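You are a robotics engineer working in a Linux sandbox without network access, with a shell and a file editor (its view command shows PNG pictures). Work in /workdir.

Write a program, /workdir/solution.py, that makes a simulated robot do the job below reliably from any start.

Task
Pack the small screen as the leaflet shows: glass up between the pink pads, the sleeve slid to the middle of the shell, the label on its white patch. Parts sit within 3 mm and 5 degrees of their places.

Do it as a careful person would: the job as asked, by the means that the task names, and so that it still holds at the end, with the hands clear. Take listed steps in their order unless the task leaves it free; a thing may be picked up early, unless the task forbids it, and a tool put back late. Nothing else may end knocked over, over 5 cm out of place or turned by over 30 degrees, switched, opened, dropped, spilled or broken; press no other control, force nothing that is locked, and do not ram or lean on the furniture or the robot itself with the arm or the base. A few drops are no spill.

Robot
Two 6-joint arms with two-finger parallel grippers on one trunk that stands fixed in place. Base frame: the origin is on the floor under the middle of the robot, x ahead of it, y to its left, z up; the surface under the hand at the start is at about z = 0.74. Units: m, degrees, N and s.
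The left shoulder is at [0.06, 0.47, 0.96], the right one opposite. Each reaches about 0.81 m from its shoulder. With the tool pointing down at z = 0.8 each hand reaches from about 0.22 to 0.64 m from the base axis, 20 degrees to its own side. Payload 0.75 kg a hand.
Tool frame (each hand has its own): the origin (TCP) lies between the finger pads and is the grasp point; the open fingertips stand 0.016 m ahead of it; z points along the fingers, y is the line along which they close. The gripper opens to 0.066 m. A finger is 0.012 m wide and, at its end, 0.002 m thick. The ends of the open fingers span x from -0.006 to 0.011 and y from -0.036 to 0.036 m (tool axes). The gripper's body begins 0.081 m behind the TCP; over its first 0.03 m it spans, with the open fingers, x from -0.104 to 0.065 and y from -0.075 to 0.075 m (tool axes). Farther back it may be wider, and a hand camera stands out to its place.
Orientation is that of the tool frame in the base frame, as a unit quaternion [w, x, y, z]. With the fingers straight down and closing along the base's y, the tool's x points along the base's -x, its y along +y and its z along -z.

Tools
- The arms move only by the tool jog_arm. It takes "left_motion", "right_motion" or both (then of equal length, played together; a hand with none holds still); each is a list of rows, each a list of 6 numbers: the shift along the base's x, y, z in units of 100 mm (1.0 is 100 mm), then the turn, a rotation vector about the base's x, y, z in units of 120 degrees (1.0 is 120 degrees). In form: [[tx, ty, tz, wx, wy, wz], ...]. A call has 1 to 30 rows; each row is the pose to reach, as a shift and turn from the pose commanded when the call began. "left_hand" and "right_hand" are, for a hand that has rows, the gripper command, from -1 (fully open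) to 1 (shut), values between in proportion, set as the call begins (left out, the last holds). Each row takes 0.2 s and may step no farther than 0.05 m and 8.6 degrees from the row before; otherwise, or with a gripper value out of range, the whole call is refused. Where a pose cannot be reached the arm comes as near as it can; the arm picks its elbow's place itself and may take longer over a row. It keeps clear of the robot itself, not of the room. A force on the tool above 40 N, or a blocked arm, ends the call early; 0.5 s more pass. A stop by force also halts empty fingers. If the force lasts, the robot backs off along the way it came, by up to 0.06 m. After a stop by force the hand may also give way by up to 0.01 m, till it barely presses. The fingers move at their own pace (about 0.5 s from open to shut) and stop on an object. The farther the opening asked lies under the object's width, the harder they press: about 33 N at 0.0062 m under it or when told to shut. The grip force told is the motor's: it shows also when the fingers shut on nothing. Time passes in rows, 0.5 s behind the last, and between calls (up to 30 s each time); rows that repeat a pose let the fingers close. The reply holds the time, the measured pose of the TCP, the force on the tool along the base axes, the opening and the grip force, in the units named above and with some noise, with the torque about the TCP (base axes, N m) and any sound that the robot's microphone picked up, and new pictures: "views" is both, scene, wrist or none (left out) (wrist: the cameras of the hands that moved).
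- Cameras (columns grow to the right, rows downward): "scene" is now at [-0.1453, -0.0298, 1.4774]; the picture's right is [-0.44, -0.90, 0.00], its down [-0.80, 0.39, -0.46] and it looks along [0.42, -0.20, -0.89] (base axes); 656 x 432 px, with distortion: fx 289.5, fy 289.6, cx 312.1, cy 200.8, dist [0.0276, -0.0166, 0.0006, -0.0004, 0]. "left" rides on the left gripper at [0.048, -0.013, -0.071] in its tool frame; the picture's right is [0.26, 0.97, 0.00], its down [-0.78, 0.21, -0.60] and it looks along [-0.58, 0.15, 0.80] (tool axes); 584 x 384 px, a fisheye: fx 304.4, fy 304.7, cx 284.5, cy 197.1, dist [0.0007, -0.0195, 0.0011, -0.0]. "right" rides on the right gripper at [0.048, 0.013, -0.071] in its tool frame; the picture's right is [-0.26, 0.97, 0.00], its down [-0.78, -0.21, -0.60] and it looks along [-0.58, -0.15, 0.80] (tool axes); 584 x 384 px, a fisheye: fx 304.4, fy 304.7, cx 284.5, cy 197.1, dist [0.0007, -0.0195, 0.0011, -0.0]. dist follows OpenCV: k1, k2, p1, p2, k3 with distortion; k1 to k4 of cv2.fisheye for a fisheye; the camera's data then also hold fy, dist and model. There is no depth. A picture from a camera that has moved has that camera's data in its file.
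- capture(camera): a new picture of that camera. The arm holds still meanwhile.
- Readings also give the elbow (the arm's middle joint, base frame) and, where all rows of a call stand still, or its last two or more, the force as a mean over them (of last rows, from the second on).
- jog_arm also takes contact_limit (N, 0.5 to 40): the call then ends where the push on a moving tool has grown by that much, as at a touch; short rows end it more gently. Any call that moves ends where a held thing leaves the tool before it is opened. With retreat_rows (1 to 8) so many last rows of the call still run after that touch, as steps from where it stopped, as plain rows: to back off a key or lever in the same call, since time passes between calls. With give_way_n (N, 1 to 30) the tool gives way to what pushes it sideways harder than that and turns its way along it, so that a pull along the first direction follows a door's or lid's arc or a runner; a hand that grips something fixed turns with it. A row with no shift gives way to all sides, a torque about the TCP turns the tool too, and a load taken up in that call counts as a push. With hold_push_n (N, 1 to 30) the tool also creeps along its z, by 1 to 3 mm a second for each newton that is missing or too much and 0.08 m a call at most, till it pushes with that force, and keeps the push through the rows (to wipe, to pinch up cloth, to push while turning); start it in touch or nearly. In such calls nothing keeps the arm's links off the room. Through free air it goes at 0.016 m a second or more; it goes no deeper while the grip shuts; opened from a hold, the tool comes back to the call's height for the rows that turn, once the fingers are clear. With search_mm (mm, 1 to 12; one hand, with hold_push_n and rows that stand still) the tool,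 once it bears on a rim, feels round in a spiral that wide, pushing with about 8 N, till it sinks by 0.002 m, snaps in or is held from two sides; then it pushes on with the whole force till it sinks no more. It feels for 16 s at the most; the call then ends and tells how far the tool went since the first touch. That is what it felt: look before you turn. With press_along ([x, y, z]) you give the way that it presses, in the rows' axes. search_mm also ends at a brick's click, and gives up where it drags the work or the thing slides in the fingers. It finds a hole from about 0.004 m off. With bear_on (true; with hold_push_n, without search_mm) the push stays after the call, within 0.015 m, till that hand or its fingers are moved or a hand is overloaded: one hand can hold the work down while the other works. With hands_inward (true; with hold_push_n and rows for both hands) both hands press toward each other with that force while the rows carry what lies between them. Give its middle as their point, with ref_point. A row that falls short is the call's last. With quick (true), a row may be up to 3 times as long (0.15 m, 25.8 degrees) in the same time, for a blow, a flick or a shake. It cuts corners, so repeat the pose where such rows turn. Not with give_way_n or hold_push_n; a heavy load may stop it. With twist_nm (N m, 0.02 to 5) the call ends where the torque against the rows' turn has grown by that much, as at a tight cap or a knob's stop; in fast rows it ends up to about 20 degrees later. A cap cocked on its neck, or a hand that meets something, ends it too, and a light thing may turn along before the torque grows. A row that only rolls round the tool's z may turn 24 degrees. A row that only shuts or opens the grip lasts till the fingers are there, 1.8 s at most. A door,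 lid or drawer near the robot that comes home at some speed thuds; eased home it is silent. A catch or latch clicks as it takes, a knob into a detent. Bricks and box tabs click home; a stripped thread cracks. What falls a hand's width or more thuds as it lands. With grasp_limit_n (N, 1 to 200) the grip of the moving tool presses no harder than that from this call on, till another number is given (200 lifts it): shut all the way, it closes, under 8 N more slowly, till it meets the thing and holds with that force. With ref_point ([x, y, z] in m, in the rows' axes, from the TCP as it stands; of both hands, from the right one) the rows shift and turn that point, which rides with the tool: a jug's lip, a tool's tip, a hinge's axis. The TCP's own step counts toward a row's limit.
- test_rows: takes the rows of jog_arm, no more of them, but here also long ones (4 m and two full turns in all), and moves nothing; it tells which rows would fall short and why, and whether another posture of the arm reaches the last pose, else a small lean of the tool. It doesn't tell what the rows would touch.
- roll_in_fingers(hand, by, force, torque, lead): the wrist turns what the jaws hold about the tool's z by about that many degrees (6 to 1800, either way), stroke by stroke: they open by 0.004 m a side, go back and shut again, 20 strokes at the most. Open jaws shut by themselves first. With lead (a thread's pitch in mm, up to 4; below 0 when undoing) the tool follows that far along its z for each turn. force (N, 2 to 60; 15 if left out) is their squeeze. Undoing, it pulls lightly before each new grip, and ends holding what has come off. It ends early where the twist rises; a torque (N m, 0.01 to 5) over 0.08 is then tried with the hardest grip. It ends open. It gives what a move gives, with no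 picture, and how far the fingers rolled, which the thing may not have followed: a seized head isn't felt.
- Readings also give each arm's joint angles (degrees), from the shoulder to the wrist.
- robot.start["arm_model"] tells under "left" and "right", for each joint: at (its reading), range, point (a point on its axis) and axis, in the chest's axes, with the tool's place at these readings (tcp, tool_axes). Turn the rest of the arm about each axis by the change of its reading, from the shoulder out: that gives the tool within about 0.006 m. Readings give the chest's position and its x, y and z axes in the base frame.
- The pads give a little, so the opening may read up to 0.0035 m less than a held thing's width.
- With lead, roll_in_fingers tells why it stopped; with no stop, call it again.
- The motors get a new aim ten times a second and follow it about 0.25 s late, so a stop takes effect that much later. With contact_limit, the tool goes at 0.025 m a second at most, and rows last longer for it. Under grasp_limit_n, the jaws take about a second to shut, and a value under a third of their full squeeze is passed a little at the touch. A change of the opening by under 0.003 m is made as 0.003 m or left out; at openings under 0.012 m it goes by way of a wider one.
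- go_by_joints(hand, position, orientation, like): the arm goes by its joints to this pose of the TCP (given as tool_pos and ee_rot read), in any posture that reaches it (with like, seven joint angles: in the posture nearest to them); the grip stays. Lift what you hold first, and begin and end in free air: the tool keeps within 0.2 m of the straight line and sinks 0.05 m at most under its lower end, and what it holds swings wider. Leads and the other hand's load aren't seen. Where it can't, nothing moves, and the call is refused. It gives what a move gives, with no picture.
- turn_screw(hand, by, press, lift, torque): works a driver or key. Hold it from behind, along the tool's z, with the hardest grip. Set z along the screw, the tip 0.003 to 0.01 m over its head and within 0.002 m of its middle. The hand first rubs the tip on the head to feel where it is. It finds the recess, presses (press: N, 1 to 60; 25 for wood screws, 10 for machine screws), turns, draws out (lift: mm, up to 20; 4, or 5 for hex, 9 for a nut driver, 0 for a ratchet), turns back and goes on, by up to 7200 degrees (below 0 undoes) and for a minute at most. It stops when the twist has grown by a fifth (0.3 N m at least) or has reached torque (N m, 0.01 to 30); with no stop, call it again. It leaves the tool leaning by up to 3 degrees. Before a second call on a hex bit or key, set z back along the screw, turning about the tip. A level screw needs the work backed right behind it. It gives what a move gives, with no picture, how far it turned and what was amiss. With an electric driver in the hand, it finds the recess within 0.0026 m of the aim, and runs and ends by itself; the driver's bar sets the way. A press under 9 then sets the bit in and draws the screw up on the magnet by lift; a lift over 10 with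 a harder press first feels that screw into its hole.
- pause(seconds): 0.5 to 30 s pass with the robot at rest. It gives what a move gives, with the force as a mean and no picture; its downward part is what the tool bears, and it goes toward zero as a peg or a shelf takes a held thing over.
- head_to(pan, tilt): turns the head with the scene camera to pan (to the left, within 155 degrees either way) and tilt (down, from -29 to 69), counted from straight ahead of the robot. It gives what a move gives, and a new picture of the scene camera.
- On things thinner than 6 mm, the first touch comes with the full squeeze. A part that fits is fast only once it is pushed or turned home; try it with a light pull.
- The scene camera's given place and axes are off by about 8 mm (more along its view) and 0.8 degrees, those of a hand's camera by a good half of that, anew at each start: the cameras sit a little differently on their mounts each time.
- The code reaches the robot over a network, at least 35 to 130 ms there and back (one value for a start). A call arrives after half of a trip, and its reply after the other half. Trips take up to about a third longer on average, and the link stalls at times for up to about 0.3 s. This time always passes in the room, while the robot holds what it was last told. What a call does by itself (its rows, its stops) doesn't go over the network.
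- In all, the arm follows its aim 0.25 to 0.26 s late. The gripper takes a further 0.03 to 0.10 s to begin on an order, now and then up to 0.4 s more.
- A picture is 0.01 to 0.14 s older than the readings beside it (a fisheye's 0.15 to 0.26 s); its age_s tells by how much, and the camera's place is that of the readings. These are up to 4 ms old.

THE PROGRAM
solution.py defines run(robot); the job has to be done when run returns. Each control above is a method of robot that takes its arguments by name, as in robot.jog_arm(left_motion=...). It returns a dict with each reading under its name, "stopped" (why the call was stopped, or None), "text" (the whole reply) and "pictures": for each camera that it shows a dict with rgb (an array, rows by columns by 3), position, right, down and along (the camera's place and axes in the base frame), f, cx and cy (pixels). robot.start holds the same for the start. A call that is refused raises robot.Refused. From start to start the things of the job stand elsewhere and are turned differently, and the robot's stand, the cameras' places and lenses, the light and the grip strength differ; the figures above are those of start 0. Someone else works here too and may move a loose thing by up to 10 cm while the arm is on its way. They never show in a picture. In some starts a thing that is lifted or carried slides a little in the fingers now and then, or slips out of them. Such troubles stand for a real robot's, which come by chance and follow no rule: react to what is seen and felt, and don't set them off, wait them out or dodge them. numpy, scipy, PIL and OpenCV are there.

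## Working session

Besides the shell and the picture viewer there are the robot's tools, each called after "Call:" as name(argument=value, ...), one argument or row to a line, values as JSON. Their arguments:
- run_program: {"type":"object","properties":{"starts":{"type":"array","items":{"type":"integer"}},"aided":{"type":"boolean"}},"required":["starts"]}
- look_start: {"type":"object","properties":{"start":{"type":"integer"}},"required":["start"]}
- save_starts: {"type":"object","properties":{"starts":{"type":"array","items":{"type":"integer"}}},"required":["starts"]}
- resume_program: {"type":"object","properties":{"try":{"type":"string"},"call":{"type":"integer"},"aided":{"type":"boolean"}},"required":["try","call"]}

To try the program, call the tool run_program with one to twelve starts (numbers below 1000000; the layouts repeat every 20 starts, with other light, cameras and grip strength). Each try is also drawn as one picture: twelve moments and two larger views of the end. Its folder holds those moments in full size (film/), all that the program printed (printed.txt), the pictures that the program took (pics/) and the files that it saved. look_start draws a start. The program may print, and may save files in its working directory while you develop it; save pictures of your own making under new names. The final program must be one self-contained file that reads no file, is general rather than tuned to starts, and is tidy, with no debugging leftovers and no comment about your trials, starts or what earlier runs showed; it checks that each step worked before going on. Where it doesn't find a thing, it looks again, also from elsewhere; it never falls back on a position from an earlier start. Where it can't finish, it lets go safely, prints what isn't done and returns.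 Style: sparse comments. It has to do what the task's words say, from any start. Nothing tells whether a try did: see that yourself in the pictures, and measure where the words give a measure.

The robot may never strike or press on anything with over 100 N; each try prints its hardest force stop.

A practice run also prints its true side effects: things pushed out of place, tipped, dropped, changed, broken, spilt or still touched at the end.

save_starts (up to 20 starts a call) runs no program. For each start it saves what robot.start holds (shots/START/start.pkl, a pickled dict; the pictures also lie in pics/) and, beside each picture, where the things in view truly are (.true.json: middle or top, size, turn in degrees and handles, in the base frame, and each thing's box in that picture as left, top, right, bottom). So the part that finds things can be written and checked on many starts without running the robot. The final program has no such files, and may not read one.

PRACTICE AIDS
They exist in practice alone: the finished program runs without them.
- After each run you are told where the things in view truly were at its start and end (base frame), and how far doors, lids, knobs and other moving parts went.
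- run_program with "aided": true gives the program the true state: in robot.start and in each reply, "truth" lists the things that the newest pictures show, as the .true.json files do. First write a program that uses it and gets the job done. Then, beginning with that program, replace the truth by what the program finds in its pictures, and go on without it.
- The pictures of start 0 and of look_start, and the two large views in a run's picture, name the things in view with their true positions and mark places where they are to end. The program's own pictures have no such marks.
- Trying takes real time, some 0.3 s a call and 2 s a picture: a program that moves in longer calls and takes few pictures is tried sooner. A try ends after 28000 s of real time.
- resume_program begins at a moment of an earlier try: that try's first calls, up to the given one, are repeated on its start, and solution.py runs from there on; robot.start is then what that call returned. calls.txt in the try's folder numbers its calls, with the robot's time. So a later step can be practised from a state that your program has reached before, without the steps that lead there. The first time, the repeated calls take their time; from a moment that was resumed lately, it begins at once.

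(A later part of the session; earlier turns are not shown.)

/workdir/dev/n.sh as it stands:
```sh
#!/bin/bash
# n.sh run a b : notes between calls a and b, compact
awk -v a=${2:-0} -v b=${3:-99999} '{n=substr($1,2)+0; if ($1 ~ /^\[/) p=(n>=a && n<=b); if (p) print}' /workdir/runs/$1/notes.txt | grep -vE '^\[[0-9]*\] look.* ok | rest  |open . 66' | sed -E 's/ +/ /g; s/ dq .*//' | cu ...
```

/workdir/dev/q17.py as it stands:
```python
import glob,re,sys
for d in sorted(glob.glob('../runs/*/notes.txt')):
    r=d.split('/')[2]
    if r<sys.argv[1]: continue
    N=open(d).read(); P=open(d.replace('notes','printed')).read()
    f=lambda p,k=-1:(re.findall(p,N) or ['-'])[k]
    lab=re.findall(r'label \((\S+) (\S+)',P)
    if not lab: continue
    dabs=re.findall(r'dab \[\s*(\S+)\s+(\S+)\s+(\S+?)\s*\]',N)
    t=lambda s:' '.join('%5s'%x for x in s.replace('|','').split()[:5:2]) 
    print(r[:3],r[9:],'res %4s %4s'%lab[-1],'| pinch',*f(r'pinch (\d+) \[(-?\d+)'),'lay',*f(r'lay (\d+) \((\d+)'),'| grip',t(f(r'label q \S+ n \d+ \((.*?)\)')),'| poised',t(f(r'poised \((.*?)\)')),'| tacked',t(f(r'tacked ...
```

```bash
cd /workdir; cat src/p6_job.py
```

```text
# ---------------------------------------------------------------- the job

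POCKET_HALF, DIP = 49.8 * MM, 5
LANE = SHELL_HALF + SLEEVE_HALF + 0.012
SNUG, STRADDLE, PUSH_WIDTH, PINCH_WIDTH, DAB_WIDTH, LEEWAY = 0.057, 0.048, 0.026, 0.044, 0.013, 0.041
LEANS = ((20, 0), (20, 180), (30, 180), (10, 0), (30, 0), (10, 180), (0, 0), (40, 0), (40, 180))
TAB, PEELED = shift(-38 * MM, 0, BLOCK_H + 0.6 * MM), shift(0.023, 0, 0.045)
# Pressing the label down so many mm from the patch's middle draws its free end back by so many; more if it is steep.
CLAMP_AT, DRAWN_BACK = 15, 5.0
LETTERS = (6, 35), (-12, 12)
BESIDE = ((0, 0.065), (0, -0.065), (0.12, 0), (0.06, 0.08), (0.06, -0.08), (0.12, -0.04), (-0.04, -0.065))
RIM = ([np.linspace((x, -20, 14), (x, 20, 14), 12) * MM for x in (-51, 51)]
       + [np.linspace((20 * end, y, 14), (48 * end, y, 14), 12) * MM for end in (-1, 1) for y in (-26.2, 26.2)])


def leaning_back(behind, height, lean, flip):
    """The fingertips so many mm behind a thing's middle, the hand leaning away from it."""
    return side_grasp(-behind, height, -lean, 180) if flip else side_grasp(behind, height, lean)


def pinch(swing, flip):
    """The fingertips on the label's tab. They come at it from aside by swing."""
    aside = np.sin(swing * DEG)
    return shift(-5.5 * MM * abs(aside), -4 * MM * aside) @ turn("y", 90) @ turn("x", swing) @ turn("z", flip)


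def scoop(slope, slid=0.0):
    """The fingers at a label that has slid so far: the lower one under the tab, then risen, then both shut on it."""
    tab, height, cos = TAB @ shift(slid), 4 * MM + np.clip(slid, 0, 5 * MM), np.cos(slope * DEG)
    depth = min(14 * MM, (16.5 * MM - slid) / cos)
    touching = tab @ shift(-14 * MM) @ turn("y", slope) @ shift(depth, 0, PINCH_WIDTH / 2)
    shut = tab @ shift(height * np.tan(slope * DEG / 2), 0, height) @ turn("y", slope)
    return shift(z=-3 * MM / cos) @ touching, shift(z=12 * MM * np.sin(slope * DEG)) @ touching, shut


def strain(way):
    """How apt a pinch is to shove the label along its liner instead of lifting the tab."""
    return way[0] + abs(way[1]) / 5


def laying(slope, rise):
    """The label's pinched end over the patch, when the free end is in place and the label rises from there."""
    chord = LABEL_FREE * (1 - ((slope - rise) * DEG) ** 2 / 8)
    free_end = shift(LABEL_HALF + (DRAWN_BACK + 0.08 * (slope - 40)) * MM)
    return free_end @ turn("y", rise) @ shift(-chord) @ turn("y", slope - rise)


def steep(slope):
    """A rise at which the label's free end touches without sticking."""
    return slope / 3 + 17


def dab(along, lean, flip):
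    """The fingertips' lower corners on the patch, so many mm toward the label's free end."""
    return HALF_TURN @ leaning_back(along - 5 * (lean > 0), 0, lean, flip)


class Job(Handler):
    def __init__(self, robot):
        super().__init__(robot)
        self.rest, self.block, first, second, screen, self.shell, self.sleeve, self.label = self.things.values()
        self.parts, self.level, self.caution, self.steepest = [first, screen, second], FLOOR, 0, 40
        self.spot = self.lettering = self.bed = self.slope = self.lean = None

    def get_ready(self):
        for arm in self.arms:
            self.calibrate(arm)
        self.survey(self.rest, self.block, *self.parts, self.shell, self.sleeve)
        for arm in self.arms:
            self.find(self.shell, arm)
        for thing in (self.sleeve, self.block, self.rest):
            self.find(thing)
        self.block.home = self.block.pose
        first, _, second = self.parts
        if first.pose is not None and second.pose is not None and first.pose[1, 3] > second.pose[1, 3]:
            first.name, second.name = second.name, first.name
            self.parts.reverse()

    # ------------------------------------------------------------ where to work

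    def is_free(self, T, half, *but, side=0.04):
        """Whether a strip of table is free; unless told, it is as wide as the open fingers."""
        points = carry(T, np.mgrid[-half:half:9j, -side:side:5j, 0.003:0.003:1j].reshape(3, -1).T)
        return points[:, 0].min() > TABLE_AREA[0] and all(body.distance(there, points).min() > 0.012
                                                          for body, there in self.scenery(*but))

    @staticmethod
    def facing(T, way=(0.3, -1, 0)):
        """The pose, or its half turn, that points that way: from the left arm toward the right, unless told."""
        return T if T[:3, 0] @ way > 0 else T @ HALF_TURN

    def bearing(self, x, y):
        return np.arctan2(y - self.left.base[1, 3], x - self.left.base[0, 3]) / DEG

    def spots(self, near_x, near_y):
        """Places on the table about in line with the left arm, those near a point first."""
        spots = itertools.product(np.arange(0.24, 0.47, 0.02), np.arange(-0.27, 0.16, 0.02), range(-30, 41, 10))
        spots = sorted(spots, key=lambda s: np.hypot(s[0] - near_x, s[1] - near_y) + 0.004 * abs(s[2]))
        return [flat(x, y, self.bearing(x, y) + swing) for x, y, swing in spots]

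    def can_load_at(self, spot, lean):
        return (abs(yaw_of(spot) - self.bearing(*spot[:2, 3])) < 25
                and self.suits(self.left, spot @ side_grasp(3, FLOOR + 2 * MM, lean), OPEN, (self.shell,), 5))

    def can_finish_at(self, spot, pinches, margin=5, side=1):
        """Whether the sleeve can be slid on and labelled, from the shell's right (side 1) or left (side -1)."""
        pusher, lane = (self.left, spot @ shift(LANE)) if side > 0 else (self.right, spot @ HALF_TURN @ shift(LANE))
        return (self.is_free(lane, SHELL_HALF, self.shell, self.sleeve) and self.plan_slide(lane, pusher, LANE, margin)
                and self.plan_move(self.sleeve, lane, (self.shell,), margin=margin - 2)
                and any(self.peelings(self.patch(lane), pinches, margin)))

    def drag(self, top, ways, thing, *inside):
        """Slides a thing along the first way that suits, by the fingertips on its top."""
        here, things = flat(*thing.pose[:2, 3], yaw_of(thing.pose)), (thing, *inside)
        arms = [arm for arm in self.by_distance(here) if not arm.held]
        ways = (way for way in ways if self.is_free(way @ here, SHELL_HALF, *things, side=0.03))
        for way, arm, lean in ((way, arm, lean) for way in ways for arm in arms for lean in LEANS):
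            touch = flat(*here[:2, 3], 180) @ leaning_back(8, top, *lean)
            if all(self.suits(arm, T @ touch, PUSH_WIDTH, things, 1) for T in (shift(-0.008), way)):
                note('drag', arm.side, lean, sv(way), sv(thing.pose))
                self.park(self.other(arm))
                self.travel(arm, shift(z=0.05) @ touch)
                self.confirm(arm, thing)
                arm.open_to(PUSH_WIDTH)
                self.poise(arm, touch, 3, 8 * MM)
                arm.press(touch[2, 3], 3 * MM)
                arm.trace([shift(*share * way[:2, 3], -4 * MM) @ touch for share in np.linspace(0, 1, 20)])
                note('dragged', sv(arm.pose), arm.reply[arm.side + '_ft_force'])
                arm.lift(0.03)
                arm.open_to(OPEN)
                for each in things:
                    self.put(each, way @ each.pose, each.spread(20, 10))
                self.find(thing)
                return

    def draw_out(self, thing, top):
        """Slides a thing outward if it lies too near the trunk for any grip."""
        x, grasps = thing.pose[0, 3], itertools.product(self.arms, side_grasps(thing))
        if x < 0.26 and not any(self.can_grip(arm, thing, grasp, OPEN, 1) for arm, grasp in grasps):
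            sides = (0, -0.04, 0.04, -0.08, 0.08, -0.12, 0.12)
            self.drag(top, (shift(to - x, aside) for aside in sides for to in (0.295, 0.275)), thing)

    def drag_pack(self, suitable):
        """Slides the sleeve, with the shell in it, to the nearest place where its patch lies suitably."""
        ways = sorted(itertools.product(np.arange(-0.08, 0.13, 0.02), np.arange(-0.14, 0.15, 0.02)), key=norm)
        ways = (shift(*way) for way in ways if norm(way) > 0.01 and suitable(shift(*way) @ self.patch()))
        inside = inv(self.sleeve.pose) @ self.shell.pose
        self.drag(SLEEVE_H, ways, self.sleeve, self.shell)
        self.put(self.shell, self.sleeve.pose @ inside, self.shell.spread(3, 2))

    def bring_shell(self, suitable):
        """Leaves the shell where it is or moves it to the handiest suitable spot. Tells whether there is one."""
        shell, here = self.shell, self.facing(self.shell.pose)
        if self.is_free(here, SHELL_HALF + 0.01, shell) and suitable(here):
            self.spot = here
            return True
        for spot in self.spots(0.28, 0.01):
            if self.is_free(spot, SHELL_HALF + 0.01, shell) and suitable(spot) and self.plan_move(shell, spot):
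                self.spot = spot
                self.move(shell, spot)
                return True
        return False

    def arrange_for_loading(self):
        """The shell has to be in line with the left arm, at best where the rest of the job can be done, too."""
        if self.spot is not None and is_near(self.spot, self.facing(self.shell.pose), 0.012, 6):
            return
        self.draw_out(self.shell, self.level)
        pinches = self.pinches(4)
        for finish, lean in itertools.product((True, False), (DIP, DIP + 10, DIP + 20)):
            if self.bring_shell(lambda T: self.can_load_at(T, lean) and (not finish or self.can_finish_at(T, pinches))):
                return
        raise Trouble("there is no room to load the shell")

    def arrange_for_finishing(self):
        """Tells on which side of the shell the sleeve is to lie."""
        self.draw_out(self.shell, self.level)
        self.draw_out(self.sleeve, SLEEVE_H)
        pinches = self.pinches(3) or self.pinches(0)
        for side in (1, -1):
            if self.can_finish_at(self.facing(self.shell.pose), pinches, 2 + self.caution, side):
                return side
        for margin, side in itertools.product((5, 2, 1), (1, -1)):
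            if self.bring_shell(lambda T: self.can_finish_at(T, pinches, margin + self.caution, side)):
                return side
        self.caution, self.steepest = 0, min(self.steepest + 5, 55)
        raise Trouble("there is no room to slide the sleeve and label it")

    # ------------------------------------------------------------ pads and screen

    def cover(self, arm, part):
        """How much of the pocket has the part's colour in a hand's last picture."""
        self.aim(self.last_view, arm, self.shell, part)
        inside = np.mgrid[-44:45:4, -20:21:4, 4:5].reshape(3, -1).T * MM + [0, 0, self.level]
        colour = "pink" if part.kind is PAD else "dark"
        return self.last_view.share(colour, carry(self.expect(arm, self.shell)[0], inside))[0]

    def is_seated(self, arm, part):
        """Whether the pocket shows the part's colour, and the whole rim lies bare around it."""
        shell, unseen = self.shell, list(RIM)
        for height, swing in ((0.05, 0), (0.07, 60), (0.07, -60), (0.1, 0)):
            if not self.view_from(arm, shell.pose[:3, 3], height, yaw_of(arm.pose @ DOWN) + swing, shell):
                continue
            cover, T = self.cover(arm, part), self.expect(arm, shell)[0]
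            rims = [self.last_view.share("grey", carry(T, strip)) for strip in unseen]
            note('seat', part.name, 'share %.2f' % cover, ' '.join('%.2f/%d' % r for r in rims))
            if cover < 0.5 or any(count > 5 and bare < 0.3 for bare, count in rims):
                return False
            unseen = [strip for strip, (bare, count) in zip(unseen, rims) if count <= 5 or bare < 0.75]
            if not unseen:
                return True
        return False

    def dipped(self, arm):
        """The pocket's frame, tilted to bring down the end that is nearer to an arm."""
        return self.facing(self.shell.pose, (self.shell.pose - arm.base)[:3, 3]) @ shift(z=self.level) @ turn("y", -DIP)

    def insert(self, arm, part, there):
        """The end that leads on the shoulder's arc goes in first and draws the shell into line."""
        shell, outward = self.shell, self.dipped(arm)[:3, 0]
        facing = inv(shell.pose) @ self.facing(shell.pose, outward)
        end = inv(there) @ self.facing(there, outward) @ shift(-49 * MM)

        def over(height, inside):
            low_end = shell.pose @ facing @ shift(inside - POCKET_HALF, 0, SHELL_H + height)
            return low_end @ turn("y", -DIP) @ inv(end) @ inv(arm.grip)

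        beside = [over(height, 0) @ shift(y=0.032 * np.sign(arm.mount[1, 3])) for height in (0.01, 0.025, 0.045, 0.065)]
        self.travel(arm, next((T for T in beside if self.room(arm, T, bodies=[]) > 9 * MM), beside[-1]), 0.025)
        self.confirm(arm, shell, part)
        if arm.pose[2, 3] > over(0.018, 0)[2, 3]:
            arm.go(over(0.018, 0), 0.008)
        arm.go(over(0.007, 0), 0.008)
        for attempt in range(3):
            self.refine(arm, shell)
            point = (arm.grip @ end)[:3, 3]
            way = arm.levers(point)[:, 1]
            gate = shift(*way * 2 * MM / way[2]) @ over(0, 1.8 * MM)
            if attempt == 0:
                arm.go(gate, 0.005)
            note('gate', sv(inv(shell.pose @ facing) @ arm.pose @ arm.grip @ end))
            arm.settle(gate, (0.8, 0.25, 1) if attempt else (2, 1, 1.5), point, np.c_[shell.pose[:3, :2], unit(way)])
        note('gate', sv(inv(shell.pose @ facing) @ arm.pose @ arm.grip @ end))
        arm.sink_to(TABLE_Z + self.level + max(MM, arm.pose[2, 3] - carry(arm.pose, point)[2] - 0.5 * MM))
        note('down', sv(inv(shell.pose @ facing) @ arm.pose @ arm.grip))
        self.loosen(shell, 3)
        shell.look = "loaded"
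        self.release(arm, 0.06)
        arm.open_to(OPEN)

    def put_aside(self, part, landmark, opening):
        """Lays a part that is hard to get at on the bare table. The hand leans less than it, to clear the table."""
        roll = np.arcsin(part.pose[2, 1]) / DEG
        low_edge = shift(y=-np.sign(roll) * GRIPS[part.kind].width / 2)
        spots = [T for T in self.spots(*part.pose[:2, 3]) if self.is_free(T, 0.05, part)]
        spots.sort(key=lambda T: not (self.can_load_at(T, 0) or self.can_load_at(T, 20)))
        spots = [T @ half @ shift(z=4 * MM) for T in spots[:100] for half in (np.eye(4), HALF_TURN)]
        for grasp, less, arm in itertools.product(side_grasps(part, (3, 20, -14, 35, -35)),
                                                  (0.5, 0.6, 0.7, 0.8, 0.35, 0), self.arms):
            askew = low_edge @ turn("x", -less * roll) @ inv(low_edge) @ grasp
            if self.can_grip(arm, part, shift(z=MM) @ askew, opening, 1):
                spot = next((T for T in spots if self.suits(arm, T @ grasp, OPEN, (part,), 1)), None)
                if spot is not None:
                    note('aside', arm.side, less, sv(grasp), sv(inv(self.shell.pose) @ part.pose), landmark.name)
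                    self.clasp(arm, part, askew, landmark, opening)
< truncated lines 268-487 >
...3):
            here, there = (min(map(strain, self.pinches(3, T)), default=99) for T in (block.pose, goal))
            way = (inv(block.pose) @ goal)[0, 3]
            pushes = (leaning_back(52 - 0.4 * lean, 0.02, lean, 0) for lean in (20, 10, 0))
            push = next((T for T in pushes if self.suits(arm, block.pose @ T, STRADDLE, (block,), 1)), None)
            note('room', here, there, way * 1000, push is not None and sv(push))
            if here <= max(there, 42) or way < 5 * MM or push is None or not self.is_free(goal, 0.04, block):
                return
            self.travel(arm, shift(z=0.05) @ block.pose @ push)
            self.confirm(arm, block)
            arm.open_to(STRADDLE)
            arm.go(block.pose @ push, 0.008)
            # Rising meanwhile keeps the fingers from pressing the block to the table.
            arm.go(block.pose @ shift(way + 0.014, 0, 0.008) @ push, 0.004)
            note('pushed', sv(inv(block.pose @ push) @ arm.pose), arm.reply['right_ft_force'])
            arm.go(shift(*-8 * MM * goal[:3, 0]) @ arm.pose, 0.004)
            arm.lift(0.04)
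            arm.open_to(OPEN)
            self.put(block, goal, block.spread(20, 10))
            self.find(block, arm)

    def peelings(self, patch, pinches, margin):
        """Those of the pinches with which the label can also be laid."""
        can_lay = functools.lru_cache(None)(lambda *hold: self.plan_laying(patch, pinch(*hold), margin))
        return (way for way in pinches if can_lay(*way[1:]))

    def plan_laying(self, patch, hold, margin=1):
        """The label's slope, and the lean of the left hand that holds it down. Steep slopes are a last resort."""
        but, pack = (self.shell, self.sleeve, self.label), [(SLEEVE, patch @ shift(z=-SLEEVE_H - 2 * MM))]
        for slope in range(40, 66 if margin < 2 else 46, 5):
            touch, laid = (patch @ laying(slope, rise) @ hold for rise in (slope, steep(slope)))
            poses, beside = (touch, laid, shift(*-0.03 * patch[:3, 0]) @ laid), [(hand_body(13), laid)]
            if (self.room(self.right, laid, DAB_WIDTH, but, pack) > 0
                    and all(self.suits(self.right, T, DAB_WIDTH, but, margin) for T in poses)):
                for lean in itertools.product((35, 30, 40, 25, 20), (0, 180)):
                    T = patch @ dab(CLAMP_AT, *lean)
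                    if (self.suits(self.left, T, DAB_WIDTH, but, margin)
                            and self.room(self.left, T, DAB_WIDTH, bodies=beside) > (margin - 6) * MM / 2):
                        return slope, lean
        return None

    def find_label(self):
        """How far the label has slid along its liner; None if it is not on the block."""
        arm = self.right
        self.find(self.block, arm)
        tab = self.expect(arm, self.block)[0] @ TAB
        if self.lettering is None:
            self.lettering = self.last_view.flatten(tab, *LETTERS)
        seen = self.read_label(arm, arm.camera @ tab @ shift(8 * MM))
        return None if seen is None else (inv(arm.camera @ tab) @ seen)[0, 3]

    def peel(self):
        """Lifts the tab with the lower finger, and keeps that one in place while the hand closes."""
        arm, block, slid = self.right, self.block, self.find_label()
        if slid is None:
            raise Trouble("the label is not on its block")
        arm.open_to(PINCH_WIDTH)
        ways = (way for margin in (3, 0) for way in self.peelings(self.patch(), self.pinches(margin), margin))
        for slope, *way in ways:
            hold, (under, risen, shut) = pinch(*way), scoop(slope, slid)
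            if self.route(arm, block.pose @ under @ hold @ shift(z=-0.03)):
                break
        else:
            pinches = self.pinches(3) or self.pinches(0)
            self.drag_pack(lambda patch: any(self.peelings(patch, pinches, 5)))
            self.steepest = min(self.steepest + 5, 55)
            raise Trouble("the label is out of reach")
        note('pinch', slope, way, slid * 1000)
        self.travel(arm, block.pose @ under @ hold @ shift(z=-0.03))
        for back in (0.013, 0):
            self.confirm(arm, block)
            arm.go(block.pose @ under @ hold @ shift(z=-back), 0.006)
        arm.settle(block.pose @ under @ hold, (1.2, 1.2, 1.2), angles=(2, 2, 2))
        arm.picture()  #dev
        arm.go(block.pose @ risen @ hold, 0.004)
        arm.picture()  #dev
        for width in (0.028, DAB_WIDTH):
            arm.open_to(width)
            arm.go(block.pose @ shut @ shift(z=(width - DAB_WIDTH) / 2) @ hold, 0.004)
        arm.settle(block.pose @ shut @ hold, (1.2, 1.2, 1.2), angles=(2, 2, 2))
        arm.picture()  #dev
        arm.open_to(0, 20)
        arm.held, arm.grip = self.label, inv(hold)
        arm.go(block.pose @ PEELED @ shut @ hold, 0.004)
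        arm.picture()  #dev

    def see_label(self, slope):
        """Shows the label to the left camera, against the table, and measures how it stands in the fingers."""
        left, right, patch, looks = self.left, self.right, self.patch(), 0
        for (rise, distance), (x, y) in itertools.product(((0.012, 0.06), (0.035, 0.06), (0.035, 0.085)), BESIDE):
            there = patch @ shift(x, y, rise) @ laying(slope, slope)
            showing = there @ inv(right.grip)
            bodies = self.scenery() + [(hand_body(0), showing), (LABEL, there)]
            T = self.viewpoint(left, carry(there, [LABEL_FREE / 2, 0, 0]), distance, yaw_of(patch) + 180, bodies)
            if T is None or right.ease(showing) < 0 or self.room(right, showing, bodies=self.scenery()) < 5 * MM:
                continue
            self.park(left)
            self.travel(right, showing, 0.025)
            self.travel(left, T)
            self.look(left)
            view = self.last_view
            self.aim(view, left, self.label)
            guess = slide_search(view, LABEL, inv(view.pose) @ right.pose @ right.grip, 8 * MM, 6)
            for loose in (1, 10):
                fit = Fit(view, LABEL, guess, spread_of(4, 4, 0.05 * loose, 0.3 * loose, 5), (9, 7, 5, 3, 2, 2))
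                note('label q %.2f n %d' % (fit.quality, fit.count), sv(inv(right.grip) @ inv(right.pose) @ view.pose @ fit.T))
                if fit.good:
                    right.grip = inv(right.pose) @ view.pose @ fit.T
                    self.lettering = view.flatten(fit.T, *LETTERS)
                    return True
            looks += 1
            if looks == 4:
                break
        return False

    def laying_plan(self):
        hold = inv(self.right.grip)
        plan = self.plan_laying(self.patch(), hold, -2)
        if plan is None:
            self.drag_pack(lambda patch: self.plan_laying(patch, hold, 4))
            raise Trouble("the label cannot be brought to its patch")
        return plan

    def sight(self, arm):
        """The patch in a hand's frame, from the hand's last picture alone."""
        self.aim(self.last_view, arm, self.sleeve)
        guess = self.expect(arm, self.sleeve)[0]
        fit = Fit(self.last_view, self.sleeve.body, guess, spread_of(2, 2, 2, 0.3, 0.5))
        note('sight', arm.side, 'q %.2f n %d' % (fit.quality, fit.count), sv(inv(guess) @ fit.T))
        return inv(arm.pose) @ self.patch(arm.pose @ arm.camera @ (fit.T if fit.quality > 0.8 else guess))

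    def read_label(self, arm, guess):
        """The label's pose in a hand's frame, by its lettering in the last picture and in the guess's plane."""
        tries = [guess @ shift(0.02) @ turn("z", yaw) for yaw in range(-12, 13)]
        scores = np.array([cv2.matchTemplate(self.last_view.flatten(inv(arm.camera) @ T, (-24, 25), (-22, 22)),
                                             self.lettering, cv2.TM_CCOEFF_NORMED) for T in tries])
        best, x, y = np.unravel_index(scores.argmax(), scores.shape)
        note('read %.2f' % scores.max(), sv(inv(guess) @ tries[best] @ shift((x / 2 - 30) * MM, (y / 2 - 10) * MM)))
        return tries[best] @ shift((x / 2 - 30) * MM, (y / 2 - 10) * MM) if scores.max() > 0.55 else None

    def bring_label(self):
        """Peels the label and measures it over its patch."""
        left, right, sleeve = self.left, self.right, self.sleeve
        self.find(sleeve, left)
        if not right.held:
            self.peel()
        slope, lean = self.laying_plan()

        def over(patch, height):
            return shift(z=height * MM) @ patch @ laying(slope, slope) @ inv(right.grip)

        self.park(left)
        self.travel(right, over(self.patch(), 14), 0.025)
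        self.look(right)
        if not self.see_label(slope) and self.find_label() is not None:
            right.held = None
            raise Trouble("the label is still on its block")
        slope, lean = self.slope, self.lean = self.laying_plan()
        note('lay', slope, lean)
        self.park(left)
        self.travel(right, over(self.patch(), 10), 0.025)
        self.travel(left, shift(z=0.045) @ self.patch() @ dab(40, *lean))
        # The right camera sees the label edge on and the left one face on, each together with the patch.
        self.look(right)
        from_right = self.sight(right)
        self.confirm(left, sleeve)
        across = self.sight(left) @ inv(from_right)
        seen = self.read_label(left, across @ right.grip)
        if seen is None:
            raise Trouble("the label does not show over its patch")
        right.grip, self.bed = inv(across) @ seen, right.pose @ from_right

    def lay_label(self):
        """The right hand sets the free end down steeply, where it still slides; the left one holds it down."""
        left, right, lean = self.left, self.right, self.lean
        laid, clamp = self.bed @ laying(self.slope, steep(self.slope)), self.patch() @ dab(CLAMP_AT, *lean)

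        def steady(*within):
            right.settle(laid @ inv(right.grip), within, carry(right.grip, [0.02, 0, 0]), laid[:3, :3], (1, 1, 1))
            note('poised', sv(inv(laid) @ right.pose @ right.grip))

        left.open_to(DAB_WIDTH)
        if right.held:
            right.go(shift(z=0.001) @ laid @ inv(right.grip), 0.005)
            steady(0.6, 0.7, 1.5)
        self.poise(left, clamp, 1, 8 * MM)
        if right.held:
            right.read(left.reply)
            steady(1, 1.1, 2.5)
            left.press(clamp[2, 3], 4 * MM)
            note('dab', (inv(self.patch()) @ (left.pose - clamp))[:3, 3] * 1000, left.reply['left_ft_force'])
            right.read(left.reply)
            note('tacked', sv(inv(laid) @ right.pose @ right.grip))
            right.open_to(DAB_WIDTH)
            right.held = None
        left.press(clamp[2, 3], 3 * MM)
        note('dab', (inv(self.patch()) @ (left.pose - clamp))[:3, 3] * 1000, left.reply['left_ft_force'])
        right.go(shift(*carry(self.bed, [-0.035, 0, 0.008]) - self.bed[:3, 3]) @ right.pose, 0.003)
        left.go(shift(z=0.045) @ self.patch() @ dab(40, *lean), 0.01)
        left.open_to(OPEN)
        self.loosen(self.sleeve, 3)
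        self.confirm(left, self.sleeve)
        if not self.label_shows(left, 8 * MM, 10):
            raise Trouble("the label has not stayed on its patch")

    def smooth(self):
        """Presses the label on, from its free end to its tab."""
        self.find(self.sleeve, self.left)
        stations, both = (21, 11, 1, -10, -21), (self.shell, self.sleeve)
        for margin, arm, lean in itertools.product((10, 1), self.arms, ((0, 0), (0, 180), *LEANS)):
            if all(self.suits(arm, self.patch() @ dab(x, *lean), DAB_WIDTH, both, margin) for x in stations):
                break
        else:
            raise Trouble("no hand can press the label on")
        self.park(self.other(arm))
        self.hover(arm, self.sleeve, self.patch()[:3, 0], shift(z=SLEEVE_H) @ dab(stations[0], *lean), DAB_WIDTH)
        for along in stations:
            goal = self.patch() @ dab(along, *lean)
            self.poise(arm, goal, 3, 8 * MM)
            arm.press(goal[2, 3], 3 * MM)
            note('smooth', (inv(self.patch()) @ (arm.pose - goal))[:3, 3] * 1000, arm.reply[arm.side + '_ft_force'])
            arm.lift(0.006)
        self.loosen(self.sleeve, 3)

    def label_shows(self, arm, distance, angle):
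        """Whether the last picture shows the label so near to its place."""
        patch, middle = self.sight(arm), shift(LABEL_FREE - LABEL_HALF)
        seen = self.read_label(arm, patch @ inv(middle))
        if seen is not None: print('label', sv(inv(patch) @ seen @ middle))  #dev
        return seen is not None and is_near(patch, seen @ middle, distance, angle)

    def inspect(self):
        for arm, yaw in ((self.left, 180), (self.right, 0)):
            if (self.view_from(arm, self.patch()[:3, 3], 0.04, yaw_of(self.patch()) + yaw, self.sleeve)
                    and self.label_shows(arm, 3 * MM, 5)):
                return
        raise Trouble("the label does not lie on the middle of its patch")

    # ------------------------------------------------------------ from beginning to end

    def attempt(self, step, tries):
        """Does a step, and begins it anew when it goes wrong."""
        for tries_left in reversed(range(tries)):
            try:
                self.clear_hands()
                return step()
            except Exception as trouble:
                note('TROUBLE', trouble); isinstance(trouble, Trouble) or note(traceback.format_exc())
                if not tries_left:
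                    raise
                print(f"Trying again, since {trouble}.")

    def withdraw(self):
        """Lets go of everything and takes the hands out of the way."""
        with contextlib.suppress(Trouble, self.robot.Refused):
            self.clear_hands()
        for arm in self.arms:
            with contextlib.suppress(Trouble, self.robot.Refused):
                arm.open_to(OPEN)
                arm.held = None
                arm.lift(0.02)
                self.park(arm)


def run(robot):
    job = Job(robot)
    steps = {"finding the things": job.get_ready,
             "making room at the label's block": job.make_room,
             "laying the first pad in": lambda: job.load(job.parts[0]),
             "laying the screen in": lambda: job.load(job.parts[1]),
             "laying the second pad in": lambda: job.load(job.parts[2]),
             "sliding the sleeve on": job.slide,
             "bringing the label to its patch": job.bring_label,
             "laying the label down": job.lay_label,
             "pressing the label on": job.smooth,
             "checking the sleeve": lambda: job.slide((2.2, 2.2, 2.5)),
             "checking the label": job.inspect}
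    for name, step in list(steps.items()):
        try:
            job.attempt(step, 3 if step in (job.lay_label, job.inspect) else 15)
        except Exception as trouble:
            note(traceback.format_exc())
            print(f"Stopped: {trouble}. Not done: {', '.join(steps)}.")
            break
        del steps[name]
    job.withdraw()
```

```bash
cd /workdir/dev; python q17.py 085; for s in 100 104 106; do echo == $s; grep -nE "room|pushed" ../runs/085_start$s/notes.txt | cut -c1-200; done
```

```text
085 100 res  1.0  1.0 | pinch 35 -35 lay 40 35 | grip   0.2   0.0  -0.2 | poised   0.6  -1.8   0.1 | tacked   0.8  -2.6   0.2 | dab -0.7,1.1 -1.3,1.0
085 101 res  0.5 -0.4 | pinch 35 20 lay 40 35 | grip   1.0   0.0  -0.3 | poised  -0.4   0.3  -0.2 | tacked  -0.3  -0.2  -0.2 | dab -0.2,2.0 -0.7,1.1
085 104 res  2.0 -0.5 | pinch 35 0 lay 40 35 | grip   1.8   0.0  -0.2 | poised   0.7  -0.9  -0.0 | tacked   1.0  -1.0  -0.0 | dab 1.2,1.6 1.0,1.0
085 106 res -0.5  0.5 | pinch 35 35 lay 40 35 | grip   3.5   0.0  -0.4 | poised  -0.0  -1.0  -0.3 | tacked   0.5  -1.7  -0.2 | dab -0.9,1.7 -1.6,1.3
085 108 res -0.0 -0.5 | pinch 35 20 lay 40 35 | grip  12.3   0.0  -0.2 | poised  -0.5   1.0  -0.1 | tacked  -2.3  -1.2   0.2 | dab -5.1,2.1 -6.3,1.0
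085 91 res  0.5 -0.6 | pinch 40 35 lay 40 35 | grip   1.0   0.0   0.1 | poised  -0.6  -1.0  -0.2 | tacked  -0.6  -2.4  -0.1 | dab -0.6,0.9 -1.3,0.9
085 94 res -1.5 -1.0 | pinch 35 20 lay 45 35 | grip   3.6   0.0  -0.2 | poised  -0.4   0.5   0.1 | tacked  -0.9   1.2   0.2 | dab -0.1,2.0 0.0,0.8
085 95 res -0.5 -1.5 | pinch 35 -35 lay 40 35 | grip   2.4   0.0   0.3 | poised  -0.0  -0.7   0.1 | tacked  -1.6  -3.3   0.3 | dab -2.9,1.8 -3.4,1.6
085 98 res -0.5 -0.5 | pinch 35 -35 lay 40 35 | grip  -0.5   0.1  -0.4 | poised   0.0  -0.4   0.1 | tacked  -0.3  -2.3   0.2 | dab -1.4,1.2 -2.5,1.0
085 99 res  1.5  1.0 | pinch 35 -20 lay 40 35 | grip   2.2   0.0  -0.1 | poised  -0.3  -0.7   0.5 | tacked  -0.3  -0.4   0.5 | dab -0.4,1.9 -0.7,1.1
== 100
32:[49] room 99 42.0 39.627361988685244 (-52.0 0.0 20.0 | 180.0 0.0 180.0)
37:[56] pushed (-36.8 -0.4 -6.0 | 0.3 3.0 -0.0) [-17.3, -8.1, 17.9]
43:[63] room 42.0 42.0 7.615119539203713 (-48.0 0.0 20.7 | 180.0 10.0 180.0)
== 104
32:[52] room 99 39.0 41.121606102062394 (-44.0 0.0 21.4 | 180.0 20.0 180.0)
36:[60] pushed (-49.2 -0.5 11.9 | 0.4 0.6 -0.5) [-7.1, 0.5, 1.9]
41:[66] room 39.0 39.0 -6.674034364316517 (-48.0 0.0 20.7 | 180.0 10.0 180.0)
== 106
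34:[50] room 99 39.0 41.2691547685492 (-52.0 0.0 20.0 | 180.0 0.0 180.0)
38:[57] pushed (-40.4 -0.2 -5.5 | 0.5 2.6 -0.7) [-15.8, -1.4, 11.8]
43:[63] room 42.0 39.0 4.005001111222484 (-48.0 0.0 20.7 | 180.0 10.0 180.0)
```

```bash
cd /workdir; sed -n 262,505p src/p6_job.py
```

```text
            askew = low_edge @ turn("x", -less * roll) @ inv(low_edge) @ grasp
            if self.can_grip(arm, part, shift(z=MM) @ askew, opening, 1):
                spot = next((T for T in spots if self.suits(arm, T @ grasp, OPEN, (part,), 1)), None)
                if spot is not None:
                    note('aside', arm.side, less, sv(grasp), sv(inv(self.shell.pose) @ part.pose), landmark.name)
                    self.clasp(arm, part, askew, landmark, opening)
                    arm.held, arm.grip, part.home = part, inv(grasp), spot
                    arm.lift(0.02)
                    self.loosen(self.shell, 3)
                    self.travel(arm, spot @ grasp, 0.025)
                    self.release(arm, OPEN)
                    return True
        return False

    def fell_into_place(self, part):
        """Sees what has become of a part that was lost near the shell. One that is perched on the rim is put aside."""
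        shell, self.shell.look = self.shell, "loaded"
        self.loosen(shell, 3)
        self.put(part, part.pose, part.spread(20, 10))
        seen = self.view_from(self.left, part.pose[:3, 3], 0.11, 0, part)
        self.find(shell, self.left)
        if self.is_seated(self.left, part):
            return True
        beside = seen and (np.abs(inv(shell.pose) @ part.pose)[:2, 3] > (8 * MM, 5 * MM)).any()
        if self.cover(self.left, part) > 0.8 and not beside:
            # In the pocket its edges cannot be told from the walls', so the hand goes by the shell.
            self.put(part, shell.pose @ shift(z=self.level + 3.5 * MM), part.spread(20, 10))
            self.put_aside(part, shell, OPEN)
        return False

    def fetch(self, part):
        """Takes up a part, after putting it aside or the shell away if it lies badly."""
        for _ in range(3):
            self.find(part)
            self.draw_out(part, part.pose[2, 3] - TABLE_Z + 3 * MM)
            plans = (self.plan_move(part, self.dipped(arm), (self.shell,), [arm]) for arm in self.arms)
            plan = next(filter(None, plans), None)
            if (plan is None or tilt_of(part.pose) > 4) and self.put_aside(part, part, SNUG):
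                self.put(part, part.pose, part.spread(20, 10))
            elif plan is None:
                self.spot = None
                self.arrange_for_loading()
            else:
                arm, grasp, there = plan
                note("plan", arm.side, sv(grasp), sv(inv(self.shell.pose) @ part.pose))
                self.take(arm, part, grasp)
                return arm, there
        raise Trouble(f"no hand can bring the {part.name} to the shell")

    def load(self, part):
        """Lays a pad or the screen into the shell."""
        near = part.pose is not None and norm((part.pose - self.shell.pose)[:2, 3]) < 0.12
        if not (near and self.fell_into_place(part)):
            if not near:
                self.find(self.shell, self.left if self.spot is not None else None)
                self.arrange_for_loading()
            arm, there = self.fetch(part)
            self.insert(arm, part, there)
            if not self.is_seated(arm, part):
                raise Trouble(f"the {part.name} does not lie in the shell")
        self.level += SCREEN_H if part.kind is SCREEN else PAD_H
        part.pose, self.shell.body = None, shell_body(self.level)

    # ------------------------------------------------------------ sleeve

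    def plan_slide(self, lane, pusher, distance, margin=0):
        """How one hand holds the sleeve down while the other pushes the shell along the lane's x into it."""
        holder, both = self.other(pusher), (self.shell, self.sleeve)
        holds = [HALF_TURN @ leaning_back(34, SLEEVE_H, *lean) for lean in LEANS]
        holds = [hold for hold in holds if self.suits(holder, lane @ hold, PUSH_WIDTH, both, margin)]
        for push in (leaning_back(SHELL_HALF / MM + 7.6 - lean / 10, 3.5 * MM, lean, flip) for lean, flip in LEANS):
            if all(self.suits(pusher, lane @ shift(-d) @ push, PUSH_WIDTH, both, margin) for d in (0, distance + 0.01)):
                for hold in holds:
                    if self.room(pusher, lane @ push, PUSH_WIDTH, bodies=[(hand_body(26), lane @ hold)]) > 2 * MM:
                        return hold, push
        return None

    def hover(self, arm, thing, way, pose, width=PUSH_WIDTH):
        """Measures a thing that points a given way from above a pose on it; then the fingers close in."""
        arm.open_to(OPEN)
        self.travel(arm, shift(z=0.05) @ self.facing(thing.pose, way) @ pose)
        self.confirm(arm, thing)
        arm.open_to(width)
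        return self.facing(thing.pose, way) @ pose

    def patch_is_gone(self, arm):
        """Whether a hand's last picture shows something else where the white patch is expected."""
        self.aim(self.last_view, arm, self.sleeve)
        points = np.mgrid[-24:25:4, -14:15:4, 17:18].reshape(3, -1).T * MM
        white, count = self.last_view.share("bright", carry(self.expect(arm, self.sleeve)[0], points))
        return count > 10 and white < 0.4

    def push_home(self, pusher, way, hold, push, lead):
        shell, sleeve, holder = self.shell, self.sleeve, self.other(pusher)
        note('lane', sv(inv(self.facing(sleeve.pose, way)) @ self.facing(shell.pose, way)), sv(hold), sv(push))
        self.park(pusher)
        goal = self.hover(holder, sleeve, way, hold)
        self.poise(holder, goal, 3, 8 * MM)
        holder.press(goal[2, 3], 3 * MM)
        note('press', sv(inv(goal) @ holder.pose), holder.reply[holder.side + '_ft_force'])
        self.loosen(sleeve, 1.5)
        T, entered = self.overlap()
        if entered:
            start = self.hover(pusher, sleeve, way, shift(-abs(T[0, 3]) - 0.006) @ push)
        else:
            start = self.hover(pusher, shell, way, shift(-0.006) @ push)
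        if self.patch_is_gone(pusher):
            raise Trouble("the sleeve is not under the holding hand")
        self.descend(pusher, start, 1.5)
        holder.read(pusher.reply)
        lane, held_at = self.facing(sleeve.pose, way), holder.pose
        note('lane', sv(inv(lane) @ self.facing(shell.pose, way)))

        def home():
            holder.read(pusher.reply)
            return lane @ shift((holder.pose - held_at)[:3, 3] @ lane[:3, 0])

        def to_go():
            return -(inv(home()) @ pusher.pose @ inv(push))[0, 3]

        for d in (100, 85, 65, 45, 25, 12, 5):
            if to_go() > (d + 3) * MM:
                pusher.go(home() @ shift(-d * MM) @ push, 0.004)
                note('push', d, sv(inv(lane) @ pusher.pose @ inv(push)), 'holder', sv(inv(lane) @ home()), pusher.reply[pusher.side + '_ft_force'], pusher.reply[holder.side + '_ft_force'])
        # Near the end, the pushing hand's own camera tells how far its fingers are from the sleeve.
        sleeve.pose = home() @ inv(lane) @ sleeve.pose
        shell.pose = home() @ shift(-min(to_go(), abs(T[0, 3])), 0, 0.6 * MM)
        self.loosen(sleeve, 2)
        self.look(pusher, sleeve)
        lane, held_at = self.facing(sleeve.pose, way) @ shift(lead), holder.pose
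        for _ in range(12):
            if to_go() > 0.5 * MM and is_near(held_at, holder.pose, 4 * MM, 3):
                pusher.shove(lane[:3, 0] * min(0.8 * to_go(), 3 * MM))
                note('shove', sv(inv(lane) @ pusher.pose @ inv(push)), 'holder', sv(inv(lane) @ home()))
        self.put(shell, self.facing(sleeve.pose) @ shift(z=0.6 * MM), shell.spread(2, 2))
        pusher.go(shift(*-0.012 * lane[:3, 0]) @ shift(z=0.002) @ pusher.pose, 0.005)
        self.loosen(sleeve, 2)
        for arm in (pusher, holder):
            arm.lift(0.03)
            arm.open_to(OPEN)

    def overlap(self):
        """The shell's pose in the sleeve's frame, and whether it has entered."""
        lane = self.facing(self.sleeve.pose)
        T = inv(lane) @ self.facing(self.shell.pose, lane[:3, 0])
        return T, abs(T[0, 3]) < SHELL_HALF + SLEEVE_HALF - 3 * MM and abs(T[1, 3]) < 5 * MM

    def gauge(self):
        """Measures sleeve and shell anew."""
        shell, sleeve, (before, entered) = self.shell, self.sleeve, self.overlap()
        self.find(sleeve)
        if not entered:
            self.find(shell, self.left)
            return self.overlap()
        self.put(shell, self.facing(sleeve.pose) @ shift(before[0, 3], 0, 0.6 * MM), spread_of(4, 1, 0.5, 0.1, 1))
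        for yaw, arm in itertools.product((0, 60, -60), (self.right, self.left)):
            if self.view_from(arm, sleeve.pose[:3, 3], 0.09, yaw, sleeve, shell):
                return self.overlap()
        raise Trouble("the shell does not show in the sleeve")

    def line_up(self, side):
        """Sets the sleeve down with its mouth before the shell's end."""
        lead, planned = 0, self.facing(self.shell.pose)
        for attempt in range(4):
            T = self.overlap()[0]
            gap, aside = carry(inv(T), [-side * SLEEVE_HALF, 0, 0])[:2] * (side, 1) - (SHELL_HALF, 0)
            note('line', sv(T), gap * 1000, aside * 1000)
            if abs(aside) < 1.8 * MM and abs(yaw_of(T)) < 3 and 0 < gap < 0.02:
                return
            lead -= np.clip(0.7 * aside, -2 * MM, 2 * MM) * (attempt > 0)
            self.move(self.sleeve, self.facing(self.shell.pose) @ shift(side * LANE, lead))
            self.find(self.shell, self.left)
            if not is_near(planned, self.facing(self.shell.pose), 8 * MM, 4):
                raise Trouble("the shell has moved")
        raise Trouble("the sleeve does not come into line")

    def slide(self, limits=(1.5, 1.5, 2, 2.4)):
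        """Pushes the shell into the sleeve until both ends stand out alike."""
        if not self.gauge()[1]:
            self.line_up(self.arrange_for_finishing())
        last, lead = None, 0
        for limit in limits:
            offset = self.overlap()[0][0, 3]
            note('offset', sv(self.overlap()[0]))
            pusher = self.left if offset < 0 else self.right
            way = -np.sign(offset) * self.facing(self.sleeve.pose)[:3, 0]
            lane = self.facing(self.sleeve.pose, way)
            plan = self.plan_slide(lane, pusher, abs(offset)) or self.plan_slide(lane, pusher, abs(offset), -3)
            if abs(offset) < (limit if plan else 2.7) * MM:
                return
            if plan is None:
                self.caution += 2
                raise Trouble("the hands have no room to slide the sleeve")
            last, lead = pusher, (lead + MM) * (pusher is last)
            self.push_home(pusher, way, *plan, lead)
            if not self.gauge()[1]:
                break
        raise Trouble("the sleeve is not at the shell's middle")

    # ------------------------------------------------------------ label

    def patch(self, sleeve=None):
        """The patch's frame. Its x points to the left hand, as the label's free end will."""
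        return self.facing(self.sleeve.pose if sleeve is None else sleeve) @ HALF_TURN @ shift(z=SLEEVE_H)

    def pinches(self, margin, block=None):
        """The slopes, swings and flips with which the right hand can peel the label, the gentlest first."""
        arm, others = self.right, self.scenery(self.block, self.shell, self.sleeve)
        block = self.block.pose if block is None else block

        def works(slope, swing, flip):
            hold, (under, _, shut) = pinch(swing, flip), scoop(slope)
            stages = [(block @ under @ hold @ shift(z=-back), PINCH_WIDTH) for back in (0, 0.03)]
            stages += [(block @ T @ hold, DAB_WIDTH) for T in (shut, PEELED @ shut)]
            return all(arm.ease(T) > margin and self.room(arm, T, width, bodies=others) > margin * MM
                       and arm.keeps_posture(T, stages[0][0]) for T, width in stages)

        ways = itertools.product(range(35, self.steepest + 1, 5), (0, 20, -20, 35, -35), (90, -90))
        return sorted((way for way in ways if works(*way)), key=strain)

    def make_room(self):
        """Pushes the block a little outward if the trunk is in the way of a gentle pinch. The tab is straddled."""
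        arm, block = self.right, self.block
        goal = block.home @ shift(LEEWAY)
        self.find(block, arm)
        for _ in range(3):
            here, there = (min(map(strain, self.pinches(3, T)), default=99) for T in (block.pose, goal))
            way = (inv(block.pose) @ goal)[0, 3]
            pushes = (leaning_back(52 - 0.4 * lean, 0.02, lean, 0) for lean in (20, 10, 0))
            push = next((T for T in pushes if self.suits(arm, block.pose @ T, STRADDLE, (block,), 1)), None)
            note('room', here, there, way * 1000, push is not None and sv(push))
            if here <= max(there, 42) or way < 5 * MM or push is None or not self.is_free(goal, 0.04, block):
                return
            self.travel(arm, shift(z=0.05) @ block.pose @ push)
            self.confirm(arm, block)
            arm.open_to(STRADDLE)
            arm.go(block.pose @ push, 0.008)
            # Rising meanwhile keeps the fingers from pressing the block to the table.
            arm.go(block.pose @ shift(way + 0.014, 0, 0.008) @ push, 0.004)
            note('pushed', sv(inv(block.pose @ push) @ arm.pose), arm.reply['right_ft_force'])
            arm.go(shift(*-8 * MM * goal[:3, 0]) @ arm.pose, 0.004)
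            arm.lift(0.04)
            arm.open_to(OPEN)
            self.put(block, goal, block.spread(20, 10))
```

```bash
cd /workdir/dev; ./n.sh 085_start104 50 68; echo; ./n.sh 085_start106 48 64; ls ../runs/085_start104
```

```text
[52] r block q 0.90 n 230 d 212 chi 6.2 inn (0.2 1.0 0.2 | 0.2 0.1 0.2) (328.3 -385.1 740.0 | 0.0 0.0 -11.5)
[52] room 99 39.0 41.121606102062394 (-44.0 0.0 21.4 | 180.0 20.0 180.0)
[55] r block q 0.87 n 211 d 176 chi 2.1 inn (-1.5 0.4 -1.0 | 0.2 0.4 0.2) (329.5 -384.6 740.0 | 0.0 0.0 -11.4)
[56] open r 48.0 -> 47.7 f 0.1 moved [ 0.03 -0.54 -0.18]
[60] pushed (-49.2 -0.5 11.9 | 0.4 0.6 -0.5) [-7.1, 0.5, 1.9]
[66] hyp (374.8 -391.9 740.0 | 0.0 0.0 -12.0) q 0.84 n 227 (375.6 -392.7 740.2 | 0.3 0.1 -11.2)
[66] r block q 0.84 n 227 d 214 chi 0.6 inn (6.6 3.1 0.2 | 0.3 0.1 0.9) (375.5 -393.0 740.0 | 0.0 0.0 -11.2)
[66] room 39.0 39.0 -6.674034364316517 (-48.0 0.0 20.7 | 180.0 10.0 180.0)

[50] r block q 1.00 n 228 d 214 chi 0.6 inn (-0.0 -0.1 0.1 | -0.2 -0.1 0.1) (330.3 -394.8 740.0 | -0.0 -0.0 -1.1)
[50] room 99 39.0 41.2691547685492 (-52.0 0.0 20.0 | 180.0 0.0 180.0)
[53] r block q 0.99 n 223 d 186 chi 2.0 inn (-0.3 -0.9 0.1 | -0.0 0.2 -0.0) (331.6 -395.0 740.0 | -0.0 -0.0 -0.4)
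[54] open r 48.0 -> 47.9 f 0.1 moved [-0.73 0.88 -0.18]
[57] pushed (-40.4 -0.2 -5.5 | 0.5 2.6 -0.7) [-15.8, -1.4, 11.8]
[63] hyp (364.2 -394.8 740.0 | 0.0 0.0 0.0) q 1.00 n 243 (367.3 -394.1 740.4 | -0.1 0.1 -0.0)
[63] r block q 1.00 n 243 d 213 chi 0.5 inn (-4.3 1.5 0.4 | -0.1 0.1 1.1) (367.6 -394.1 740.0 | -0.0 0.0 0.0)
[63] room 42.0 39.0 4.005001111222484 (-48.0 0.0 20.7 | 180.0 10.0 180.0)
calls.txt
film
film.png
fits.pkl
log.pkl
notes.txt
pics
printed.txt
snaps.pkl
solution.py
```

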